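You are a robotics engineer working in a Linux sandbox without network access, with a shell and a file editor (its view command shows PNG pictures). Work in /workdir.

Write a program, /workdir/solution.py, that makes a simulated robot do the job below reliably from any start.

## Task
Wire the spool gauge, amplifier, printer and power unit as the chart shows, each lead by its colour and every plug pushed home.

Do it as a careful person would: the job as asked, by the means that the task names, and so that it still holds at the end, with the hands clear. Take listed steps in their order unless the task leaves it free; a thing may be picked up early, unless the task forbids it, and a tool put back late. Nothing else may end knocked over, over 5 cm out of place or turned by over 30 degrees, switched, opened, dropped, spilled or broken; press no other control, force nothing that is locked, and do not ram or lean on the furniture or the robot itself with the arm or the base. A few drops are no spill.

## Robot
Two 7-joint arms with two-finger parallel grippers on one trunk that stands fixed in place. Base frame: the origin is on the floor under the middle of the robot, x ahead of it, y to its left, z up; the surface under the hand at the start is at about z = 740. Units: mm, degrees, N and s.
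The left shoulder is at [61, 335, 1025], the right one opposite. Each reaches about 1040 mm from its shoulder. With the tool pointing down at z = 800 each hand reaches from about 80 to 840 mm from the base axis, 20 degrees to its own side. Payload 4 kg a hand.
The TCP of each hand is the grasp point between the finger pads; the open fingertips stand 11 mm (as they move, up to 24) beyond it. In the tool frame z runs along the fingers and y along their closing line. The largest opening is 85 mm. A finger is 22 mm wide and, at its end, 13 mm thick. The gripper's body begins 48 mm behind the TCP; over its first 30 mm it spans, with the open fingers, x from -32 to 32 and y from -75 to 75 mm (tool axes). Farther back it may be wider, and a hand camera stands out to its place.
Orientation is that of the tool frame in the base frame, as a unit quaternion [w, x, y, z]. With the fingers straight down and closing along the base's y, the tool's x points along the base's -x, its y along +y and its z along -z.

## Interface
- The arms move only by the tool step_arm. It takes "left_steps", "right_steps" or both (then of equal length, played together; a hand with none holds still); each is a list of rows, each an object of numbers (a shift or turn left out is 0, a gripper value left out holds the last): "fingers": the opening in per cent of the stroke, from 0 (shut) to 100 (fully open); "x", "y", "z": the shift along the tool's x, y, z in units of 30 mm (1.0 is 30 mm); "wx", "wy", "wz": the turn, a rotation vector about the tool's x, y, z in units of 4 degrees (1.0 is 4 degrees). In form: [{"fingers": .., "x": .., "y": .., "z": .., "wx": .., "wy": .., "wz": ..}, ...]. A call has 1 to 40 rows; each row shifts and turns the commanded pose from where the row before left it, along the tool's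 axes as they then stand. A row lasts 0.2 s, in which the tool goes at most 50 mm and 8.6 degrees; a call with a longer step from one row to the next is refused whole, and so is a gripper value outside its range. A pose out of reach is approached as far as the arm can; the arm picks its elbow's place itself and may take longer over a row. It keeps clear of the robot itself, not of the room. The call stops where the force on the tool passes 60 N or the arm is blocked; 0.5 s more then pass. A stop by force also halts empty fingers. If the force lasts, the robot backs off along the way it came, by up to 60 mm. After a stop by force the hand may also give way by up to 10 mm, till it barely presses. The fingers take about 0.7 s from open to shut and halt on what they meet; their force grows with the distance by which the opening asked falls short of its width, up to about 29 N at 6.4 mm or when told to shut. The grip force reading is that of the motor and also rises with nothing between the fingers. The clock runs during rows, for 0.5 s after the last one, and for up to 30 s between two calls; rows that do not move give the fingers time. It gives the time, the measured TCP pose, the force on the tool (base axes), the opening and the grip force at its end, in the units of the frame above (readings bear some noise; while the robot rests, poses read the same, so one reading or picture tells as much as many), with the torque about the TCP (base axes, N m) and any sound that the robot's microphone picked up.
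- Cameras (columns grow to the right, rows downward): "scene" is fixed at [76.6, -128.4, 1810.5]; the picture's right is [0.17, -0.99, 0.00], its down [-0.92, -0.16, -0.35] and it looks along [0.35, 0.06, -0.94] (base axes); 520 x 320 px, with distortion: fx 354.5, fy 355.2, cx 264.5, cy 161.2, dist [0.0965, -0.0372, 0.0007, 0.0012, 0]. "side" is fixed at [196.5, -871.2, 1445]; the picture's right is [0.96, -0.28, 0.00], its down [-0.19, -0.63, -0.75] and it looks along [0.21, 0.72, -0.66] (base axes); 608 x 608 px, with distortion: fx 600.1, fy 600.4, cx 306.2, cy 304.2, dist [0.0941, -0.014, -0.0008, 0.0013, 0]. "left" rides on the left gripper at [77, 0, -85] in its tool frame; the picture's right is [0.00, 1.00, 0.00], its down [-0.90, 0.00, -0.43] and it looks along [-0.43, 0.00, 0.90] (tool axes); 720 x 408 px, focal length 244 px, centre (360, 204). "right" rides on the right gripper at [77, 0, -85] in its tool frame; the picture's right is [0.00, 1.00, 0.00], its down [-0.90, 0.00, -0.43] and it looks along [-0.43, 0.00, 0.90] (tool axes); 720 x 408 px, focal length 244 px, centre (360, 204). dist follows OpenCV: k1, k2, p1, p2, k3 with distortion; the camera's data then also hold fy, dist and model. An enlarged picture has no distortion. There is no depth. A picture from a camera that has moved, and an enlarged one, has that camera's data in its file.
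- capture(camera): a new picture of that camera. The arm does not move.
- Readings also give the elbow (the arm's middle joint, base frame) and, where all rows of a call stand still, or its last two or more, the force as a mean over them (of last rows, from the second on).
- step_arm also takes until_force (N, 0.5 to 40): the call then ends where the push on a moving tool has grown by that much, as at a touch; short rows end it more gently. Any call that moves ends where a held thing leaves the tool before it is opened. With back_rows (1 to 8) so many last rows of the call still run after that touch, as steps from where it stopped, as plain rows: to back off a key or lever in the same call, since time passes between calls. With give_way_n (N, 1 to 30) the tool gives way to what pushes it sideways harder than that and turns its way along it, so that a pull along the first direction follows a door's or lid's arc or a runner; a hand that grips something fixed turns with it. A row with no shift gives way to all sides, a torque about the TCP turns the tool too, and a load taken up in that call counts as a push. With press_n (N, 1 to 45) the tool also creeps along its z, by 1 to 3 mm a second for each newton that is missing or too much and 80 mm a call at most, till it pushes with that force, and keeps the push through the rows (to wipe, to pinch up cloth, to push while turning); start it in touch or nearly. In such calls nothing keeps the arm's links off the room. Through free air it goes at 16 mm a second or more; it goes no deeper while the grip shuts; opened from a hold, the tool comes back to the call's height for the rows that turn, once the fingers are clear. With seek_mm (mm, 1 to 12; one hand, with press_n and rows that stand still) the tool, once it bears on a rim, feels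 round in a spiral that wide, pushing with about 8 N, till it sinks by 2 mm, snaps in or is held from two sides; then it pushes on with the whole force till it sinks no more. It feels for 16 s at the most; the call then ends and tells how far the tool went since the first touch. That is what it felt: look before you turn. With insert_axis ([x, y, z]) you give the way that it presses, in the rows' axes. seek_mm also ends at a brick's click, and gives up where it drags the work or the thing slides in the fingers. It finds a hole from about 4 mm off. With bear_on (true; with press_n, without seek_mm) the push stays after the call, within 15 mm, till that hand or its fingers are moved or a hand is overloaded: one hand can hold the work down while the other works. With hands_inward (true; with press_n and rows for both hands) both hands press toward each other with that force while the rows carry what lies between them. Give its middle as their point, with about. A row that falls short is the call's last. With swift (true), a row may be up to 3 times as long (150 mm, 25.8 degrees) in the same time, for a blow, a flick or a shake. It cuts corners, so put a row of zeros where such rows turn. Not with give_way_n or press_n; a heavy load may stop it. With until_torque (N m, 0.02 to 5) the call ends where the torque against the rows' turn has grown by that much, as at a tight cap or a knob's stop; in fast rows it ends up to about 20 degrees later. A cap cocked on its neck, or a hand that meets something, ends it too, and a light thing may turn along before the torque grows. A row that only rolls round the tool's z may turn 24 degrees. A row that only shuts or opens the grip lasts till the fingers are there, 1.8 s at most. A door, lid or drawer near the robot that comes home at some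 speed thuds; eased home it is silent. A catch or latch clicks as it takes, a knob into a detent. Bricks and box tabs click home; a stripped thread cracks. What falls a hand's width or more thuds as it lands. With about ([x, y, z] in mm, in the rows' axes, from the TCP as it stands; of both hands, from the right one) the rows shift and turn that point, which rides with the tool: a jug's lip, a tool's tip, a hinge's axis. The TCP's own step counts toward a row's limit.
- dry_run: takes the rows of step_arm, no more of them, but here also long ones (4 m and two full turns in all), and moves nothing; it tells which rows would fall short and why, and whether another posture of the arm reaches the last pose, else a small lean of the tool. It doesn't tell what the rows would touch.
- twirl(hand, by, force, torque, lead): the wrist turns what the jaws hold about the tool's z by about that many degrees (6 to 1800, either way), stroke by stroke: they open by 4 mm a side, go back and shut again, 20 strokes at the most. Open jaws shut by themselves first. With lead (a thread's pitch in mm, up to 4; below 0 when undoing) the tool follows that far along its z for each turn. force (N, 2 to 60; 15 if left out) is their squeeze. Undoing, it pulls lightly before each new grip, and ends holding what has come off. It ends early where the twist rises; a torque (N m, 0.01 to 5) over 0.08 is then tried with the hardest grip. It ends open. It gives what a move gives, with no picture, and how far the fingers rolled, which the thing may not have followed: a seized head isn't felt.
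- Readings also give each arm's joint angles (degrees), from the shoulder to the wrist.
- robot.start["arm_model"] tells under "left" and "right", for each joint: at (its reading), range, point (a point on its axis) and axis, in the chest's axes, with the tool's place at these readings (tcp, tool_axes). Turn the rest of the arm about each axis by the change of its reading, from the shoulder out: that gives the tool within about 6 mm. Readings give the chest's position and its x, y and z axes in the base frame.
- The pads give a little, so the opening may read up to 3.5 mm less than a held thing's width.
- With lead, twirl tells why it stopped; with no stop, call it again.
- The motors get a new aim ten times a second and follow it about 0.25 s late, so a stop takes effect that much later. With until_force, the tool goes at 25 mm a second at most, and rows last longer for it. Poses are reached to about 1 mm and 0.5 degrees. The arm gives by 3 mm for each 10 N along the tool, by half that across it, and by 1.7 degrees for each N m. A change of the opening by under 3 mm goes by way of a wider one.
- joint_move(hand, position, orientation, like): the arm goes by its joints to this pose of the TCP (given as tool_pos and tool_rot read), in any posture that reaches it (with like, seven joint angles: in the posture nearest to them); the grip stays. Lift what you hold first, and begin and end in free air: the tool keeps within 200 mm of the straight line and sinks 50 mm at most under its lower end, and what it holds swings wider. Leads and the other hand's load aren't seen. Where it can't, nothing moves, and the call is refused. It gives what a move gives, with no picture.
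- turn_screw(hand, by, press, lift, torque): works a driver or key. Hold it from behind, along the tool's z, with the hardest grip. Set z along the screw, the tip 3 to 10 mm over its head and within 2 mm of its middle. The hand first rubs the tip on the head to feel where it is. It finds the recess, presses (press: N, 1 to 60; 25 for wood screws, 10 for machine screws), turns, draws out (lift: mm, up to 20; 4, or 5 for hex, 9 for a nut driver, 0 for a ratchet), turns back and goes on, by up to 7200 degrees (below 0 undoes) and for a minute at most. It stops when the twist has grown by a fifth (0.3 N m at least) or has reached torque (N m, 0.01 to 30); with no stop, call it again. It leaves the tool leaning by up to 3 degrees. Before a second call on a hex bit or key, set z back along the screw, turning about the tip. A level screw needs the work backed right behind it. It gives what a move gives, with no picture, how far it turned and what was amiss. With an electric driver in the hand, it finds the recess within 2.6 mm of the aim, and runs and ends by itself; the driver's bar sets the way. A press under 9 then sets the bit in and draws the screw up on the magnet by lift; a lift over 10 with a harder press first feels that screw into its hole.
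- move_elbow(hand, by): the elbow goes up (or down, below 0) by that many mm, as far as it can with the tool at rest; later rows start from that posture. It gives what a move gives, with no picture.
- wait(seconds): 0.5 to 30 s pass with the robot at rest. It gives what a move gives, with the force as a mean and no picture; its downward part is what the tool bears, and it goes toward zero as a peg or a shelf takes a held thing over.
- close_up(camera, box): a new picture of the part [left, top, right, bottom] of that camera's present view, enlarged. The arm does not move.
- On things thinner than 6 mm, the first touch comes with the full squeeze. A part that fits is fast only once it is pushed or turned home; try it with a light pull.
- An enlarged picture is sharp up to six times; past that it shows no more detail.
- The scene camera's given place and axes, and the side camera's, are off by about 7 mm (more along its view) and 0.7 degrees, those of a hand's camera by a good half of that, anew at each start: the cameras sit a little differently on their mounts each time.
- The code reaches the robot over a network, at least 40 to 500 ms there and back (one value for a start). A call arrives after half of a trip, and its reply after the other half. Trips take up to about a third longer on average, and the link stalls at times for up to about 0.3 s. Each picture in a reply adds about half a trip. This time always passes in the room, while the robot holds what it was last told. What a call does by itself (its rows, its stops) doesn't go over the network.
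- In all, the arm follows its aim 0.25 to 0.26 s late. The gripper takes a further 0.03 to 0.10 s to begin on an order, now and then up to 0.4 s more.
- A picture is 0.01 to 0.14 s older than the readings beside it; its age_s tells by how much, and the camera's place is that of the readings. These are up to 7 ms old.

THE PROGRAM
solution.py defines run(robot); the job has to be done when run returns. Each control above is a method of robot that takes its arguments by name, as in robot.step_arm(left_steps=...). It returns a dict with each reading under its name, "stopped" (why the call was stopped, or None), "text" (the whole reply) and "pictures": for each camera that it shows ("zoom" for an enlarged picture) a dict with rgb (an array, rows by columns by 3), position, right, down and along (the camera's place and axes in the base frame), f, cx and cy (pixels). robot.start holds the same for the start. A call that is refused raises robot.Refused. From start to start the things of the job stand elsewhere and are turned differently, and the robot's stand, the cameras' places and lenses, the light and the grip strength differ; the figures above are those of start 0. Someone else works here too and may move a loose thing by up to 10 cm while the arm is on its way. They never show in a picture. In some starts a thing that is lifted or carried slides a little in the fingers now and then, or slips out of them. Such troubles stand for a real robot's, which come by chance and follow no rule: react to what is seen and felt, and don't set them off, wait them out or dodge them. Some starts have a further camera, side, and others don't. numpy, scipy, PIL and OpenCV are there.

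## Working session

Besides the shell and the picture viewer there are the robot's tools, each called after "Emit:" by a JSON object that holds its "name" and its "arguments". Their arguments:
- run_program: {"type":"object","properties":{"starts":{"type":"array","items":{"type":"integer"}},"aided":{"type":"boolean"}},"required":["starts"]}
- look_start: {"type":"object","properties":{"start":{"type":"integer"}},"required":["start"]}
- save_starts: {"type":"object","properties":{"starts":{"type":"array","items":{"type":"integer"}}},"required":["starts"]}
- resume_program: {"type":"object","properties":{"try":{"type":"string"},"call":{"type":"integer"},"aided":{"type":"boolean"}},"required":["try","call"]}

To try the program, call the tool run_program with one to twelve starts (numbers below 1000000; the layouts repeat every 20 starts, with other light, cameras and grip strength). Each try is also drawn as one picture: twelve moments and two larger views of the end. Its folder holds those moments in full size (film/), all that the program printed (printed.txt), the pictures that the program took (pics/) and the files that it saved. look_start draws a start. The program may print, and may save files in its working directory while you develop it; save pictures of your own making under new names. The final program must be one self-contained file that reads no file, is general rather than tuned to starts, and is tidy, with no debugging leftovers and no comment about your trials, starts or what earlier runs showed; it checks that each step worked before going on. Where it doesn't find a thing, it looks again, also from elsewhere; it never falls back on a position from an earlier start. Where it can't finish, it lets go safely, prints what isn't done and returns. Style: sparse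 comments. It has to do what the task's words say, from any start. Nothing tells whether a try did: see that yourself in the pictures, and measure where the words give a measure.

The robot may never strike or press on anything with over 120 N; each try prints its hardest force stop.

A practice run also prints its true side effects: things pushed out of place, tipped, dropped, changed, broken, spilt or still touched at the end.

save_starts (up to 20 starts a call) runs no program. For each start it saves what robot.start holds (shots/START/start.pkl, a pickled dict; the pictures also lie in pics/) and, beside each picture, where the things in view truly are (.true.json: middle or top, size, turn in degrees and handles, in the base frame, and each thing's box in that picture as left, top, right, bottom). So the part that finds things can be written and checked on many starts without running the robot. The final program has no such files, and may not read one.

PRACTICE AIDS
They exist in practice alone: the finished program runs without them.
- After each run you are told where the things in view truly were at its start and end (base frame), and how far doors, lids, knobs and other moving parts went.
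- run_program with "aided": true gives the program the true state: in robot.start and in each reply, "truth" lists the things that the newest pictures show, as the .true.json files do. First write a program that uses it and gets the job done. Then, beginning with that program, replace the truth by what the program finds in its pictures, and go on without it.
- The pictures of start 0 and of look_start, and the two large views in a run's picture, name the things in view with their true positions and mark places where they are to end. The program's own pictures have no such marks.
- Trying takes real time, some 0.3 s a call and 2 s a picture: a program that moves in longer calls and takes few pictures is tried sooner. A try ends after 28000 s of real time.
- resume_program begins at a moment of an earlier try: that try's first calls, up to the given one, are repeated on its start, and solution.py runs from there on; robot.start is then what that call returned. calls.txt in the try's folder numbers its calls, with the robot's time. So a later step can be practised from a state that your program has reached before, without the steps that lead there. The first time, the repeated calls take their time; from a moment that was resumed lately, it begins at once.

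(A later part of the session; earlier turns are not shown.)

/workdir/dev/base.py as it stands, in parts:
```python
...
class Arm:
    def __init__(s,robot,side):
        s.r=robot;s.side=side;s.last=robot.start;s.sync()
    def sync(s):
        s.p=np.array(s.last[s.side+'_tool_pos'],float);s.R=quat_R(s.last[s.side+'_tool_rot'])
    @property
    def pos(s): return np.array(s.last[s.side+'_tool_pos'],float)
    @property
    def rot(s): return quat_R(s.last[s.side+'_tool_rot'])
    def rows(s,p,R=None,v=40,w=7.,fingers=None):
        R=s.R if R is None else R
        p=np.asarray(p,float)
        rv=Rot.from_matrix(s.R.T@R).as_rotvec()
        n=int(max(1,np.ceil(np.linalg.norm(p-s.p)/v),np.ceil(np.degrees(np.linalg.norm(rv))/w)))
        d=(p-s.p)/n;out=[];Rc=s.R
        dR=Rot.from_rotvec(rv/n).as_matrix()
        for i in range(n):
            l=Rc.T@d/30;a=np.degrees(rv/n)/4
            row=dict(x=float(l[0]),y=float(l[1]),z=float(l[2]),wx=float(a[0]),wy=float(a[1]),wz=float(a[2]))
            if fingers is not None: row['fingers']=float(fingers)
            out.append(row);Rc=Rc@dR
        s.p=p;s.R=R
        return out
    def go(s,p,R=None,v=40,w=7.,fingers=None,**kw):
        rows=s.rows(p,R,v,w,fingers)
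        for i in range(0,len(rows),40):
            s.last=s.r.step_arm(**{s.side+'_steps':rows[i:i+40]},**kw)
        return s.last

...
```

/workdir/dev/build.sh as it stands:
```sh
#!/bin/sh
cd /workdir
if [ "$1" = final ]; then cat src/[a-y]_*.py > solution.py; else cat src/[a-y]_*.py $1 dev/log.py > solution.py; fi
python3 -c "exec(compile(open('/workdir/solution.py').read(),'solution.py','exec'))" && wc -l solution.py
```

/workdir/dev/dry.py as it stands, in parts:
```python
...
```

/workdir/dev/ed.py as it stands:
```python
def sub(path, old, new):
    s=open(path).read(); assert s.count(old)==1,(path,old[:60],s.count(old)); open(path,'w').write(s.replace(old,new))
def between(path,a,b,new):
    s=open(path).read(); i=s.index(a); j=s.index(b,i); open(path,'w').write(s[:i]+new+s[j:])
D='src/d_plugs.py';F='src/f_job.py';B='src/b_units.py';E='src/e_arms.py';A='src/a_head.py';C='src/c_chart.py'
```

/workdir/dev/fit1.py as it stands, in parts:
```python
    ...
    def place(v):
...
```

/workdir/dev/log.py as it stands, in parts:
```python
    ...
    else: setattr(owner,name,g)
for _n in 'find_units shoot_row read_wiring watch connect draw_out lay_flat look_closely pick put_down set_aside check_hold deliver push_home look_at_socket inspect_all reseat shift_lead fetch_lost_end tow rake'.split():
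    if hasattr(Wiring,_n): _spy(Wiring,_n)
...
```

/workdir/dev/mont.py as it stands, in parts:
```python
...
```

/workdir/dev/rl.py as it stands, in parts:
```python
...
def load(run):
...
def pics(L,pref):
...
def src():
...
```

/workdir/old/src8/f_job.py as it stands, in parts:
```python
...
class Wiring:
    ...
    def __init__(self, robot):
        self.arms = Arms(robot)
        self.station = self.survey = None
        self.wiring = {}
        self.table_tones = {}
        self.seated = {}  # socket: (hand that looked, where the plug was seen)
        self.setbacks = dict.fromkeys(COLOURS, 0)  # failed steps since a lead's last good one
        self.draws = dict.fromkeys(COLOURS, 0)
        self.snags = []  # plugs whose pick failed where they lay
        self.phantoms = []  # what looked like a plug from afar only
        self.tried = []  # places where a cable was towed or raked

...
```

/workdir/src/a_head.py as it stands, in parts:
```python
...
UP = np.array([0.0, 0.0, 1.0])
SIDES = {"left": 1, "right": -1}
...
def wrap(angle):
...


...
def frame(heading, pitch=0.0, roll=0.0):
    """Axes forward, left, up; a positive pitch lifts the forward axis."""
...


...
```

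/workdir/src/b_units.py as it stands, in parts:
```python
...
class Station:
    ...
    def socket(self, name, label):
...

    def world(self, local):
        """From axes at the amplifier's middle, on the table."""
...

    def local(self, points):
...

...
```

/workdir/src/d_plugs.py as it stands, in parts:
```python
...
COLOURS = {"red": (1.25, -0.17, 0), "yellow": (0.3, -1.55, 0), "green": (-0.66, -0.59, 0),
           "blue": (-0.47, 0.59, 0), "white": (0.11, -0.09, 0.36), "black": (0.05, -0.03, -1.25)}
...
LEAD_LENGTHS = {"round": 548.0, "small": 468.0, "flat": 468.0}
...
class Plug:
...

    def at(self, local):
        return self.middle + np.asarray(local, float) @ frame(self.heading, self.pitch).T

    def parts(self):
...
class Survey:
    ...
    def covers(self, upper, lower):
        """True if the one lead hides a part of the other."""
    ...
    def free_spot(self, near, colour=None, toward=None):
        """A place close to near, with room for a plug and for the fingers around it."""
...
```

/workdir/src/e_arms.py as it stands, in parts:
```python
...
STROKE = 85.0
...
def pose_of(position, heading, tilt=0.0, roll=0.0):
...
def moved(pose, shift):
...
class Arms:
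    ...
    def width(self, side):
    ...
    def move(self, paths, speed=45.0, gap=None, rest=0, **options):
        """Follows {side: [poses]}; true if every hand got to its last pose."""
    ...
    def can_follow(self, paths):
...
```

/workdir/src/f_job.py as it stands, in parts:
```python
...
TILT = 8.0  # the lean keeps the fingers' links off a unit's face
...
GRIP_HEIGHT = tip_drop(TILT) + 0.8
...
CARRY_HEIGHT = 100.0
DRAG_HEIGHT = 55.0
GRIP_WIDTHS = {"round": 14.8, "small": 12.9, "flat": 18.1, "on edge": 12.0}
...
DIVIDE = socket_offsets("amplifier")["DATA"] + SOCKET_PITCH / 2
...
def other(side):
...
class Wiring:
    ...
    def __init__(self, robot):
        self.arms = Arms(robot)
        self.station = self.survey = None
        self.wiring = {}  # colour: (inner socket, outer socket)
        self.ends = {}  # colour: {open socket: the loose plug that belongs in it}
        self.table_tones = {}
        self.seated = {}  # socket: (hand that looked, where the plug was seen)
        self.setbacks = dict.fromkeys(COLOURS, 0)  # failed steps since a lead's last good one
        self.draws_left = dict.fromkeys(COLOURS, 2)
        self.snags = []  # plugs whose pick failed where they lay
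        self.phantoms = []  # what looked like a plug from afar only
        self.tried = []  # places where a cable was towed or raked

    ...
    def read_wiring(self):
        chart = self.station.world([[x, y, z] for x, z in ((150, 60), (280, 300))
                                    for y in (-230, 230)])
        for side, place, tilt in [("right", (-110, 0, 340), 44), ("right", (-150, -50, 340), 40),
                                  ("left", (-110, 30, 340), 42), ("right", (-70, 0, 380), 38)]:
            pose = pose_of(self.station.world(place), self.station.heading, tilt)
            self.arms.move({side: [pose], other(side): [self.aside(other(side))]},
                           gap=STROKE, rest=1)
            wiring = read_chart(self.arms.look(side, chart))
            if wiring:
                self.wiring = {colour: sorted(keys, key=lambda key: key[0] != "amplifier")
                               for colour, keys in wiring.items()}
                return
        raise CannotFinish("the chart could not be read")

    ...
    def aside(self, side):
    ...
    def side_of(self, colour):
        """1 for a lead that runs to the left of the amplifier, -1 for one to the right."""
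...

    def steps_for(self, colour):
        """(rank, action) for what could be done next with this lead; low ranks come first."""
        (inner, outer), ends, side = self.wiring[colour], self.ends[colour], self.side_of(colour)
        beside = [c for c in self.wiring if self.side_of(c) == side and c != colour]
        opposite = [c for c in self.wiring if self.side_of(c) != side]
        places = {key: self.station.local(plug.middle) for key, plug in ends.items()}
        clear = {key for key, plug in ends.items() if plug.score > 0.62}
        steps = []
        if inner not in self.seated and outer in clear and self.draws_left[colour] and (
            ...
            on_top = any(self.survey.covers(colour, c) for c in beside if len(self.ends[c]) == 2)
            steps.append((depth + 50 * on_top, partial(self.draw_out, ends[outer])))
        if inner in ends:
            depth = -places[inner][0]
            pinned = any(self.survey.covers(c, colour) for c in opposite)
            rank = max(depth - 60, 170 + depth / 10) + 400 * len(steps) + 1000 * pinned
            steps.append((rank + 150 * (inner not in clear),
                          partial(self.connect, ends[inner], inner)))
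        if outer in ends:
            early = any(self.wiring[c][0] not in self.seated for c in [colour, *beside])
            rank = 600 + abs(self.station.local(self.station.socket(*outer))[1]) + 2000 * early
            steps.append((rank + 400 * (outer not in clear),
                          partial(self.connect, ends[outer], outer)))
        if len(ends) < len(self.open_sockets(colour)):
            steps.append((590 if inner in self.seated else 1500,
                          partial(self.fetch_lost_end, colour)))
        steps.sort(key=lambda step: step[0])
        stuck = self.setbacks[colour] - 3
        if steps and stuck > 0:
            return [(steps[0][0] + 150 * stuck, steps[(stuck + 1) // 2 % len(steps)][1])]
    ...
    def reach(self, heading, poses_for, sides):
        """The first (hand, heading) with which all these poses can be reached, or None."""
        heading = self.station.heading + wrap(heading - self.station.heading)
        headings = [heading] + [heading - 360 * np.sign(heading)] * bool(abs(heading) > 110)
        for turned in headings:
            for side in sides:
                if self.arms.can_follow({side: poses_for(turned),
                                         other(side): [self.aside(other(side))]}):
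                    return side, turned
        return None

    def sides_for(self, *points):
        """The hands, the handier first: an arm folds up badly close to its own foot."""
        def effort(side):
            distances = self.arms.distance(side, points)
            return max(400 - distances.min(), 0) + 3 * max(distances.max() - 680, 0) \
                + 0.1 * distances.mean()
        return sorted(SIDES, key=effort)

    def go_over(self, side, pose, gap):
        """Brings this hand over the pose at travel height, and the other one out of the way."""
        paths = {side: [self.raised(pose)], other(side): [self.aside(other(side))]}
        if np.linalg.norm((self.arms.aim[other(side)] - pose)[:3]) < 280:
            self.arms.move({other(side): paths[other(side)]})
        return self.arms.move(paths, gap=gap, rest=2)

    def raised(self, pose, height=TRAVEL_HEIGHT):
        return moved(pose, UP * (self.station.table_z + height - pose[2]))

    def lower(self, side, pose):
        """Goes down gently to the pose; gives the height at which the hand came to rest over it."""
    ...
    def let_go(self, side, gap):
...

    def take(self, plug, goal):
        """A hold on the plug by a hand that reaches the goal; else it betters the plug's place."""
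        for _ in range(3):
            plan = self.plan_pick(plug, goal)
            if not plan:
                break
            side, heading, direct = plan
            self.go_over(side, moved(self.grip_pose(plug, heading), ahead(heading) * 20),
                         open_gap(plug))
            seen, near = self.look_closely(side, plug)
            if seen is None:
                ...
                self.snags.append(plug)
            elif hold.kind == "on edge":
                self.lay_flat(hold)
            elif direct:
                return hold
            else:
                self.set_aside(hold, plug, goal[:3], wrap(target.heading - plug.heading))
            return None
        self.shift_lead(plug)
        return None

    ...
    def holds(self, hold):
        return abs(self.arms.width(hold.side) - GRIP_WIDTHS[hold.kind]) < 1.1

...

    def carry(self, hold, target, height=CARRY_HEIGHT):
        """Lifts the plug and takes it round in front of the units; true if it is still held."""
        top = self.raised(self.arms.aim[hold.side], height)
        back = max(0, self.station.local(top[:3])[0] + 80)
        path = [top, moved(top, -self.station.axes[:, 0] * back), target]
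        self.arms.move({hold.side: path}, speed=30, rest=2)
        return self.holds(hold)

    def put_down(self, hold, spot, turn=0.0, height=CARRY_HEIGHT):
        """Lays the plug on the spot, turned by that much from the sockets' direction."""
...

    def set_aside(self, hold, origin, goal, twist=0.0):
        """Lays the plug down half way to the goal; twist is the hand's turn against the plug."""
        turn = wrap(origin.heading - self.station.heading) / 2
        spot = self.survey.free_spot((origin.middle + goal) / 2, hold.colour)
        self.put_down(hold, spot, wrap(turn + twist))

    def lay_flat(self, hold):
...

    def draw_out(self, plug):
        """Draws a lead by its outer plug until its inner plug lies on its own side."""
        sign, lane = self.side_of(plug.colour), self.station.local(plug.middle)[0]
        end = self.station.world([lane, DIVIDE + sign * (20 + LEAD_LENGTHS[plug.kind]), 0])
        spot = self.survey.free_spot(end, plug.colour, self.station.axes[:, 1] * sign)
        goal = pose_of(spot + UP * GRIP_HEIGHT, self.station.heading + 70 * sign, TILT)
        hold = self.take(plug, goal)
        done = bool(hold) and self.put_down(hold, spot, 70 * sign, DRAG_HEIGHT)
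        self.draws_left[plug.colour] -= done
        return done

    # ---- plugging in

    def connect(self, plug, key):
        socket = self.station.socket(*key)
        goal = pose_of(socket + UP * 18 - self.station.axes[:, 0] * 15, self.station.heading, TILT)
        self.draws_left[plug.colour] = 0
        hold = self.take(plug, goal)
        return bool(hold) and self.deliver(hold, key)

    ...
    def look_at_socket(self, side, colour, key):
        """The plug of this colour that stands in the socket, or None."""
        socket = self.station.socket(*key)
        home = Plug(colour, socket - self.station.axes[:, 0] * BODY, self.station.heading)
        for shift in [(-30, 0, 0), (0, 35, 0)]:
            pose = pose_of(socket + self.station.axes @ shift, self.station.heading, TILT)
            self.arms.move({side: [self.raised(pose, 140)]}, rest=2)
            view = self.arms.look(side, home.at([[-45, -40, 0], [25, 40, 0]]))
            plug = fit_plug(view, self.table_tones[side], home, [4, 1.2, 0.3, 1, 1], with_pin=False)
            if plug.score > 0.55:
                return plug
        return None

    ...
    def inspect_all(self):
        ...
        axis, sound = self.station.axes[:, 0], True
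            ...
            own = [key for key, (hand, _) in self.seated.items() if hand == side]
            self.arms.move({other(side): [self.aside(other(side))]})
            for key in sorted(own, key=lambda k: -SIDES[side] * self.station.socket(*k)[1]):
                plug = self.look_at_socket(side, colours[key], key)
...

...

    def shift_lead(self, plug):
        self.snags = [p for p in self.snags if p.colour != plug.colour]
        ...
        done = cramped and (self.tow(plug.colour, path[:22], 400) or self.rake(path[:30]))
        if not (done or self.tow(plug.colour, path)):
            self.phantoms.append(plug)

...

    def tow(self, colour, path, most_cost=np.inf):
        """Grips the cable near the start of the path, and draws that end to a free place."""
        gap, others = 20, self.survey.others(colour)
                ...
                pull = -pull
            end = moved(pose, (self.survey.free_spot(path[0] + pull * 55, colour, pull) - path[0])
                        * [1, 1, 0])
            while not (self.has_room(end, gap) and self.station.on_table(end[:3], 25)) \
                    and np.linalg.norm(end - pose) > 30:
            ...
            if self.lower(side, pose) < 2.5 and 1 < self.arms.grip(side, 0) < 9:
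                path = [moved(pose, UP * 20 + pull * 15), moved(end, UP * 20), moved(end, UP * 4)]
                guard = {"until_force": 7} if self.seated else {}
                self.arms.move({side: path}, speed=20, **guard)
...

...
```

View /workdir/v/m.png

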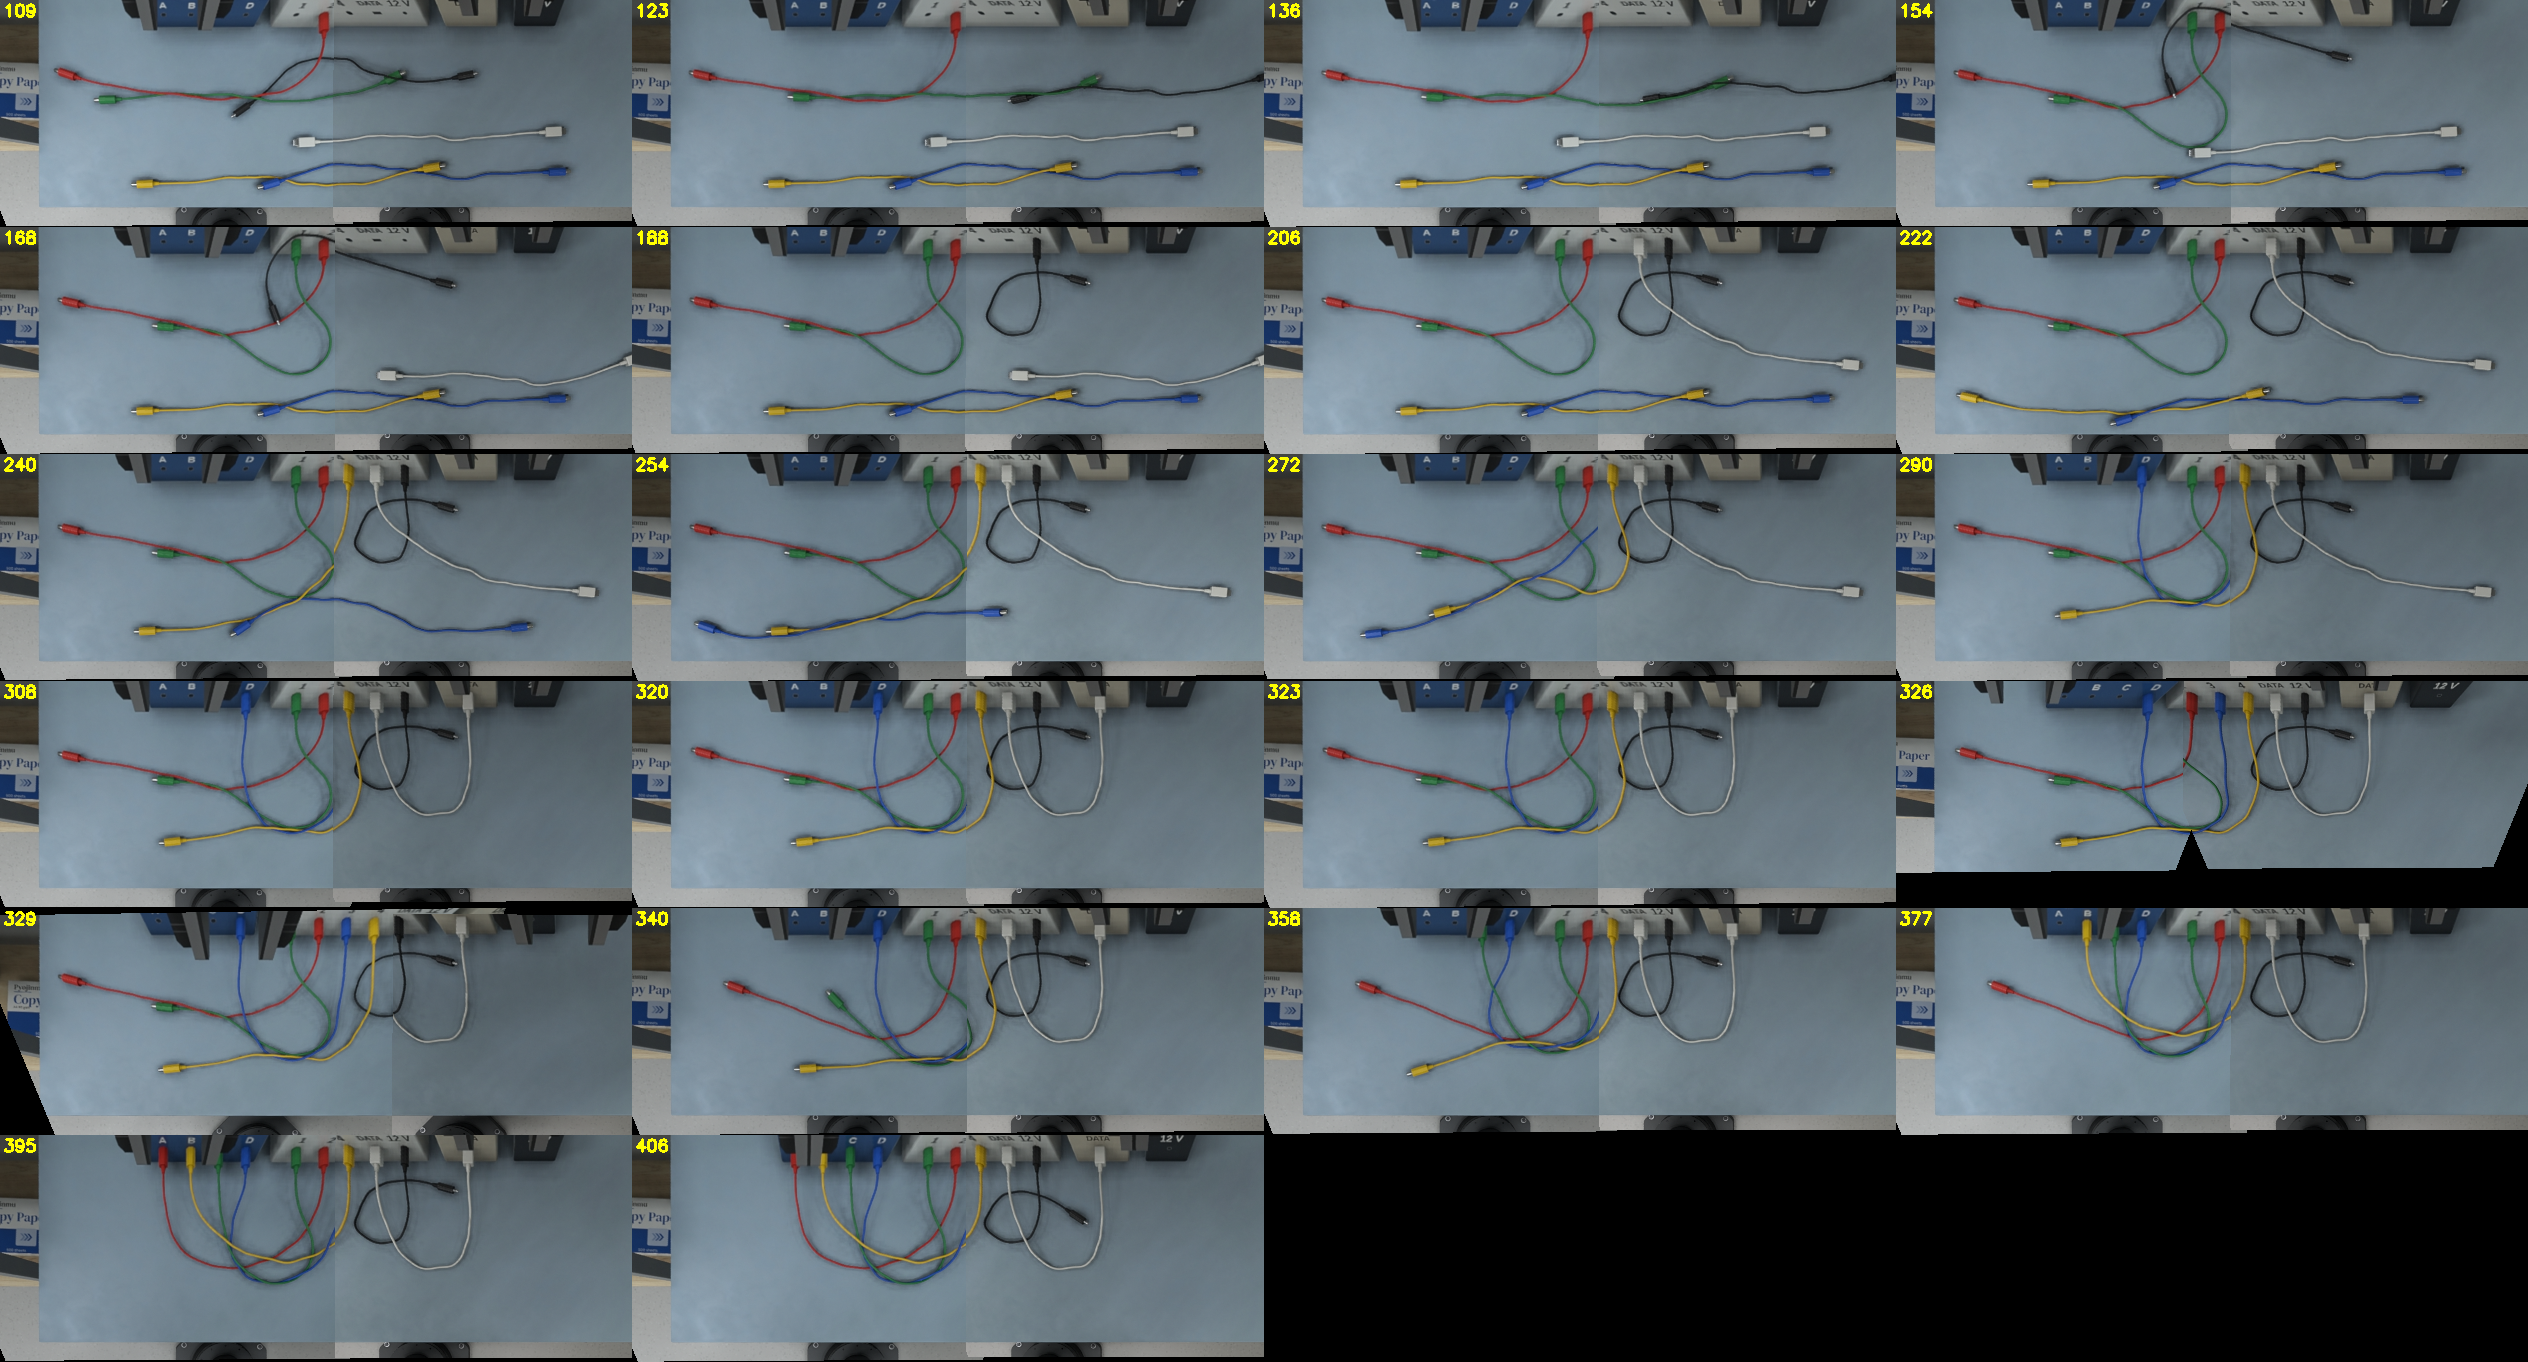

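```bash
cd /workdir && cat > /tmp/e1.py <<'EOF'
exec(open('dev/ed.py').read())
sub(F,'''        self.draws_left = dict.fromkeys(COLOURS, 2)
''','''        self.draws = dict.fromkeys(COLOURS, 0)
        self.holding = []  # hands that wait with a plug in their fingers
''')
between(F,'    def steps_for(self, colour):','        if outer in ends:\n            early',
'''    def draw_step(self, colour, above):
        """(rank, action) for drawing a lead to its side, or None if that is not called for."""
        (inner, outer), ends, side = self.wiring[colour], self.ends[colour], self.side_of(colour)
        places = {key: self.station.local(p.middle) for key, p in ends.items() if p.plain}
        again = self.draws[colour] > 0
        if inner in self.seated or outer not in places or self.draws[colour] > 2:
            return None
        if inner in places:
            leeway = 110 if not above and (again or self.setbacks[colour] > 1) else 15
            if (DIVIDE - places[inner][1]) * side < leeway:
                return None
        beside = [c for c in self.wiring if self.side_of(c) == side and c != colour]
        on_top = any(self.survey.covers(colour, c) for c in beside if len(self.ends[c]) == 2)
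        hooked = [self.ends[c].get(self.wiring[c][1]) for c in above
                  if self.wiring[c][0] not in self.seated
                  and (again or self.survey.covers(colour, c))]
        hooked = [p for p in hooked if p and np.linalg.norm(p.middle - ends[outer].middle) > 280]
        depth = -np.mean([place[0] for place in places.values()])
        return depth + 50 * on_top + 60 * again, partial(self.draw_out, ends[outer], *hooked[:1])

    def steps_for(self, colour):
        """(rank, action) for what could be done next with this lead; low ranks come first."""
        (inner, outer), ends, side = self.wiring[colour], self.ends[colour], self.side_of(colour)
        own_side = [c for c in self.wiring if self.side_of(c) == side]
        above = [c for c in self.wiring if c not in own_side and self.survey.covers(c, colour)]
        draw = self.draw_step(colour, above)
        steps = [draw] if draw else []
        if inner in ends:
            depth = -self.station.local(ends[inner].middle)[0]
            rank = max(depth - 60, 170 + depth / 10) + 400 * bool(draw) + 1000 * bool(above)
            steps.append((rank + 150 * (not ends[inner].plain),
                          partial(self.connect, ends[inner], inner)))
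''')
sub(F,"for c in [colour, *beside])","for c in own_side)")
sub(F,"rank + 400 * (outer not in clear)","rank + 400 * (not ends[outer].plain)")
sub(D,'''    def at(self, local):
        return self.middle + np.asarray(local, float) @ frame(self.heading, self.pitch).T
''','''    @property
    def plain(self):
        return self.score > 0.62

    def at(self, local):
        return self.middle + np.asarray(local, float) @ frame(self.heading, self.pitch).T
''')
sub(F,'''                if self.arms.can_follow({side: poses_for(turned),
                                         other(side): [self.aside(other(side))]}):
''','''                if self.arms.can_follow({side: poses_for(turned), **self.making_way(side)}):
''')
sub(F,'''        """The hands, the handier first: an arm folds up badly close to its own foot."""''',
'''        """The free hands, the handier first: an arm folds up badly close to its own foot."""''')
sub(F,"        return sorted(SIDES, key=effort)\n","        return sorted((side for side in SIDES if side not in self.holding), key=effort)\n")
between(F,'    def go_over(self, side, pose, gap):','    def raised(',
'''    def making_way(self, side):
        """The path on which the other hand makes way for this one."""
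        return {s: [self.aside(s)] for s in SIDES if s != side and s not in self.holding}

    def go_over(self, side, pose, gap):
        """Brings this hand over the pose at travel height, and the other one out of the way."""
        away = self.making_way(side)
        if away and np.linalg.norm((self.arms.aim[other(side)] - pose)[:3]) < 280:
            self.arms.move(away)
        return self.arms.move({side: [self.raised(pose)], **away}, gap=gap, rest=2)

''')
sub(F,"            self.arms.move({other(side): [self.aside(other(side))]})\n            for key","            self.arms.move(self.making_way(side))\n            for key")
sub(F,'''            self.arms.move({side: [pose], other(side): [self.aside(other(side))]},
                           gap=STROKE, rest=1)
''','''            self.arms.move({side: [pose], **self.making_way(side)}, gap=STROKE, rest=1)
''')
sub(F,'''    def take(self, plug, goal):
        """A hold on the plug by a hand that reaches the goal; else it betters the plug's place."""
''','''    def take(self, plug, goal, spot=None):
        """A hold on the plug by a hand that reaches the goal; else it betters the plug's place.

        A plug that cannot be gripped is moved by its cable, to the spot if one is given.
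        """
''')
sub(F,"        self.shift_lead(plug)\n        return None","        self.shift_lead(plug, spot)\n        return None")
sub(F,"        return abs(self.arms.width(hold.side) - GRIP_WIDTHS[hold.kind]) < 1.1","        return -1.1 < self.arms.width(hold.side) - GRIP_WIDTHS[hold.kind] < 1.45")
between(F,'    def carry(self, hold, target','    def set_aside(',
'''    def carry(self, hold, target, height=CARRY_HEIGHT, **guard):
        """Lifts the plug and takes it round in front of the units; true if it is still held."""
        top = self.raised(self.arms.aim[hold.side], height)
        back = max(0, self.station.local(top[:3])[0] + 80)
        path = [top, moved(top, -self.station.axes[:, 0] * back), target]
        self.arms.move({hold.side: path}, speed=30, rest=2, **guard)
        return self.holds(hold)

    def set_down(self, hold, spot, turn, height=CARRY_HEIGHT, **guard):
        """Brings the plug down on the spot, turned by that much from the sockets' direction."""
        side, start = hold.side, self.arms.aim[hold.side]
        pose = hold.pose(spot + UP * (hold.plug(start).height + 1.5), self.station.heading + turn)
        held = self.carry(hold, self.raised(pose, height), height, **guard)
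        if self.arms.reply["stopped"]:
            slack = moved(self.arms.aim[side], 0.15 * (start - self.arms.aim[side])[:3])
            pose = self.raised(slack, pose[2] - self.station.table_z)
        if held:
            self.lower(side, pose)
        return held

''')
sub(F,"        self.put_down(hold, spot, wrap(turn + twist))\n","        self.set_down(hold, spot, wrap(turn + twist))\n        self.let_go(hold.side, hold.gap)\n")
between(F,'    def draw_out(self, plug):','    # ---- plugging in',
'''    def draw_out(self, *plugs):
        """Draws a lead by its outer plug until its inner plug lies on its own side.

        Two leads that hook each other are drawn apart, with a hand on each.
        """
        draws = []
        for plug in plugs:
            sign, lane = self.side_of(plug.colour), self.station.local(plug.middle)[0]
            end = self.station.world([lane, DIVIDE + sign * (20 + LEAD_LENGTHS[plug.kind]), 0])
            spot = self.survey.free_spot(end, plug.colour, self.station.axes[:, 1] * sign)
            goal = pose_of(spot + UP * GRIP_HEIGHT, self.station.heading + 70 * sign, TILT)
            hold = self.take(plug, goal, spot)
            if not hold:
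                break
            draws.append((hold, spot, 70 * sign))
            self.holding.append(hold.side)
        guard = {"until_force": 14} if len(draws) > 1 else {}
        done = [self.set_down(*draw, DRAG_HEIGHT, **guard) for draw in draws]
        for (hold, *_), drawn in zip(draws, done):
            self.let_go(hold.side, hold.gap)
            self.draws[hold.colour] += drawn
        self.holding = []
        return any(done)

''')
sub(F,"        self.draws_left[plug.colour] = 0\n","        self.draws[plug.colour] = max(self.draws[plug.colour], 1)\n")
sub(F,"home, [4, 1.2, 0.3, 1, 1], with_pin=False)","home, [4, 1.8, 0.3, 3, 1], with_pin=False)")
sub(F,"    def shift_lead(self, plug):","    def shift_lead(self, plug, spot):")
sub(F,"        if not (done or self.tow(plug.colour, path)):","        if not (done or self.tow(plug.colour, path, spot=spot)):")
sub(F,'''    def tow(self, colour, path, most_cost=np.inf):
        """Grips the cable near the start of the path, and draws that end to a free place."""''',
'''    def tow(self, colour, path, most_cost=np.inf, spot=None):
        """Grips the cable near the start of the path; takes that end to the spot or a free place."""''')
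sub(F,'''            end = moved(pose, (self.survey.free_spot(path[0] + pull * 55, colour, pull) - path[0])
                        * [1, 1, 0])
''','''            goal = self.survey.free_spot(path[0] + pull * 55, colour, pull) if spot is None else spot
            end = moved(pose, (goal - path[0]) * [1, 1, 0])
''')
sub(F,"                path = [moved(pose, UP * 20 + pull * 15), moved(end, UP * 20), moved(end, UP * 4)]\n",
"                start = moved(pose, UP * 20 + (end - pose)[:3] / 5)\n                path = [start, moved(end, UP * 20), moved(end, UP * 4)]\n")
sub('dev/log.py','pick put_down set_aside','pick set_down set_aside')
EOF
python3 /tmp/e1.py && dev/build.sh && python3 dev/dry.py 010_start40:54 010_start40:112 010_start43:40 010_start45:136
```

```text
1654 solution.py
red {'A': (array([491., 312.]), np.float64(90.0)), '2': (array([ 471., -235.]), np.float64(-105.0))} [(108, 'draw_out'), (581, 'connect'), (2952, 'connect')] 70 [[486. 327. 740.]] ['left', 'right']
yellow {'B': (array([339., 237.]), np.float64(85.0)), '4': (array([ 318., -311.]), np.float64(-90.0))} [(260, 'draw_out'), (611, 'connect'), (2904, 'connect')] 70 [[333. 253. 740.]] ['right', 'left']
green {'C': (array([417., 312.]), np.float64(90.0)), '1': (array([ 406., -237.]), np.float64(-95.0))} [(177, 'draw_out'), (1588, 'connect'), (2856, 'connect')] 70 [[412. 327. 740.]] ['left', 'right']
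blue {'D': (array([278.,  55.]), np.float64(95.0)), '3': (array([ 306., -494.]), np.float64(-90.0))} [(297, 'draw_out'), (623, 'connect'), (2808, 'connect')] 70 [[ 300. -508.  740.]] ['right', 'left']
white {'DATA': (array([ 514., -186.]), np.float64(70.0))} [(177, 'connect'), (2829, 'connect')] 70 [[ 452. -662.  740.]] ['right', 'left']
black {'12 V': (array([ 455., -338.]), np.float64(-80.0))} [(181, 'draw_out'), (592, 'connect'), (2948, 'connect')] 70 [[351. 129. 740.]] ['right', 'left']
red {'A': (array([495., 419.]), np.float64(70.0)), '2': (array([ 482., -130.]), np.float64(-90.0))} [(180, 'connect'), (2952, 'connect')] 70 [[493. 433. 740.]] ['left', 'right']
yellow {'B': (array([337., 239.]), np.float64(90.0)), '4': (array([ 318., -309.]), np.float64(-90.0))} [(261, 'draw_out'), (611, 'connect'), (2904, 'connect')] 70 [[332. 253. 740.]] ['right', 'left']
green {'C': (array([415., 302.]), np.float64(90.0)), '1': (array([ 408., -246.]), np.float64(-105.0))} [(177, 'draw_out'), (1588, 'connect'), (2856, 'connect')] 70 [[411. 318. 740.]] ['left', 'right']
blue {'D': (array([279.,  56.]), np.float64(95.0)), '3': (array([ 306., -495.]), np.float64(-90.0))} [(296, 'draw_out'), (623, 'connect'), (2808, 'connect')] 70 [[ 301. -508.  740.]] ['right', 'left']
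white {'DATA': (array([ 447., -565.]), np.float64(-80.0))} [(193, 'draw_out'), (1500, 'fetch_lost_end'), (2829, 'connect')] 70 [[ 439. -579.  740.]] ['right', 'left']
black {'12 V': (array([ 413., -195.]), np.float64(-70.0))} [(187, 'connect'), (2948, 'connect')] 70 [[ 458. -660.  740.]] ['right', 'left']
red {'A': (array([611., 139.]), np.float64(85.0)), '2': (array([ 563., -409.]), np.float64(-95.0))} [(53, 'draw_out'), (1577, 'connect'), (2952, 'connect')] 70 [[606. 155. 740.]] ['right', 'left']
yellow {'B': (array([360., 262.]), np.float64(95.0)), '4': (array([ 376., -288.]), np.float64(-90.0))} [(272, 'draw_out'), (603, 'connect'), (2904, 'connect')] 70 [[355. 277. 740.]] ['right', 'left']
green {'1': (array([ 589., -249.]), np.float64(-75.0)), 'C': (array([468., 298.]), np.float64(105.0))} [(161, 'draw_out'), (1575, 'connect'), (2856, 'connect')] 70 [[463. 313. 740.]] ['right', 'left']
blue {'3': (array([ 349., -477.]), np.float64(-105.0)), 'D': (array([493.,  48.]), np.float64(90.0))} [(218, 'draw_out'), (629, 'connect'), (2808, 'connect')] 70 [[ 339. -488.  740.]] ['right', 'left']
white {'DATA': (array([432.,   5.]), np.float64(75.0))} [(204, 'draw_out'), (1590, 'connect'), (2830, 'connect')] 70 [[ 429. -471.  740.]] ['right', 'left']
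black {'12 V': (array([ 491., -522.]), np.float64(-105.0))} [(130, 'draw_out'), (1581, 'connect'), (2950, 'connect')] 70 [[ 486. -536.  740.]] ['right', 'left']
red {'A': (array([498., 429.]), np.float64(80.0)), '2': (array([572.,   2.]), np.float64(-5.0))} [(171, 'connect'), (2952, 'connect')] 70 [[498. 444. 740.]] ['left', 'right']
yellow {'4': (array([ 323., -259.]), np.float64(-80.0)), 'B': (array([292., 285.]), np.float64(95.0))} [(333, 'draw_out'), (607, 'connect'), (2904, 'connect')] 70 [[285. 300. 740.]] ['right', 'left']
green {'C': (array([457., 236.]), np.float64(90.0)), '1': (array([ 486., -306.]), np.float64(-65.0))} [(169, 'draw_out'), (580, 'connect'), (2856, 'connect')] 70 [[450. 251. 740.]] ['right', 'left']
blue {'3': (array([ 315., -499.]), np.float64(-90.0)), 'D': (array([291.,  46.]), np.float64(110.0))} [(336, 'draw_out'), (614, 'connect'), (2808, 'connect')] 70 [[ 309. -514.  740.]] ['right', 'left']
white {'DATA': (array([371., -24.]), np.float64(90.0))} [(208, 'draw_out'), (591, 'connect'), (2831, 'connect')] 70 [[ 384. -505.  740.]] ['right', 'left']
black {'12 V': (array([ 454., -173.]), np.float64(100.0))} [(1183, 'connect'), (2952, 'connect')] 70 [[ 499. -661.  740.]] ['right', 'left']
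```

```bash
cd /workdir && cat > dev/sock.py <<'EOF'
import sys; sys.path.insert(0,'/workdir/dev')
from rl import *
g=src();np.set_printoptions(precision=1,suppress=True)
W={'red':[('amplifier','2'),('gauge','A')],'yellow':[('amplifier','4'),('gauge','B')],'green':[('amplifier','1'),('gauge','C')],'blue':[('amplifier','3'),('gauge','D')],'white':[('amplifier','DATA'),('printer','DATA')],'black':[('amplifier','12 V'),('power unit','12 V')]}
for run in sys.argv[1:]:
    L=load(run);sv,fixes=pickle.load(open(f'/workdir/runs/{run}/cal.pkl','rb'))
    st=g['Station'](sv['middles'],sv['heading'])
    tone={}
    for p in pics(L,('watch',))[2:4]:
        tone[p[2]]=g['Map'](g['View'](p[3],fixes[p[2]]),st,(-400,-700),(0,700),1.25).table
    last={};good=[]
    for n,tag,side,pic,r in pics(L,('look_at_socket',)):
        c=tag.split()[1];v=g['View'](pic,fixes[side])
        key=min(W[c],key=lambda k:abs(st.socket(*k)[1]-v.position[1]))
        home=g['Plug'](c,st.socket(*key)-st.axes[:,0]*15,st.heading)
        a,b=[g['fit_plug'](v,tone[side],home,s,with_pin=False) for s in ([4,1.2,.3,1,1],[4,1.8,.3,3,1])]
        d=[round((home.middle-q.middle)@st.axes[:,0],1) for q in (a,b)]
        if b.score<0.7 or abs(d[0]-d[1])>0.5 or abs(b.heading-st.heading)>3: print(run,n,c,key[0][:5],f'{a.score:.2f} {b.score:.2f} h{b.heading-st.heading:.0f}',*d)
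        else: good.append(b.score)
    print(run,len(good),'plain')
EOF
python3 dev/sock.py 010_start43 010_start40 010_start53 010_start54 010_start41
```

```text
010_start43 352 green ampli 1.19 1.24 h3 1.4 1.4
010_start43 437 black power 0.43 0.83 h-8 -10.5 0.2
010_start43 439 black power 0.51 0.93 h-10 0.3 0.3
010_start43 443 black ampli 1.05 1.14 h-4 1.0 0.9
010_start43 453 green ampli 1.16 1.22 h4 1.4 1.4
010_start43 501 black ampli 1.04 1.11 h-4 0.7 0.7
010_start43 511 green ampli 1.17 1.23 h4 1.5 1.5
010_start43 529 black power 0.84 0.91 h-4 -0.7 -0.7
010_start43 541 black power 0.83 0.92 h-4 -0.5 -0.5
010_start43 545 black ampli 1.04 1.12 h-4 0.9 0.9
010_start43 555 green ampli 1.13 1.22 h4 1.4 1.4
010_start43 38 plain
010_start40 310 green ampli 0.14 0.17 h-3 -0.9 -0.0
010_start40 312 green ampli 0.17 0.17 h-2 -1.4 -1.6
010_start40 344 yellow ampli 1.19 1.24 h3 0.6 0.6
010_start40 753 white print 0.19 0.20 h0 -10.8 -10.8
010_start40 755 white print 0.14 0.15 h-1 0.5 0.5
010_start40 811 black ampli 0.23 0.25 h-2 -0.1 -0.0
010_start40 813 black ampli 0.27 0.29 h-2 -0.7 -0.4
010_start40 37 plain
010_start53 384 black ampli 1.04 1.11 h-4 2.8 2.8
010_start53 36 plain
010_start54 24 plain
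010_start41 24 plain
```

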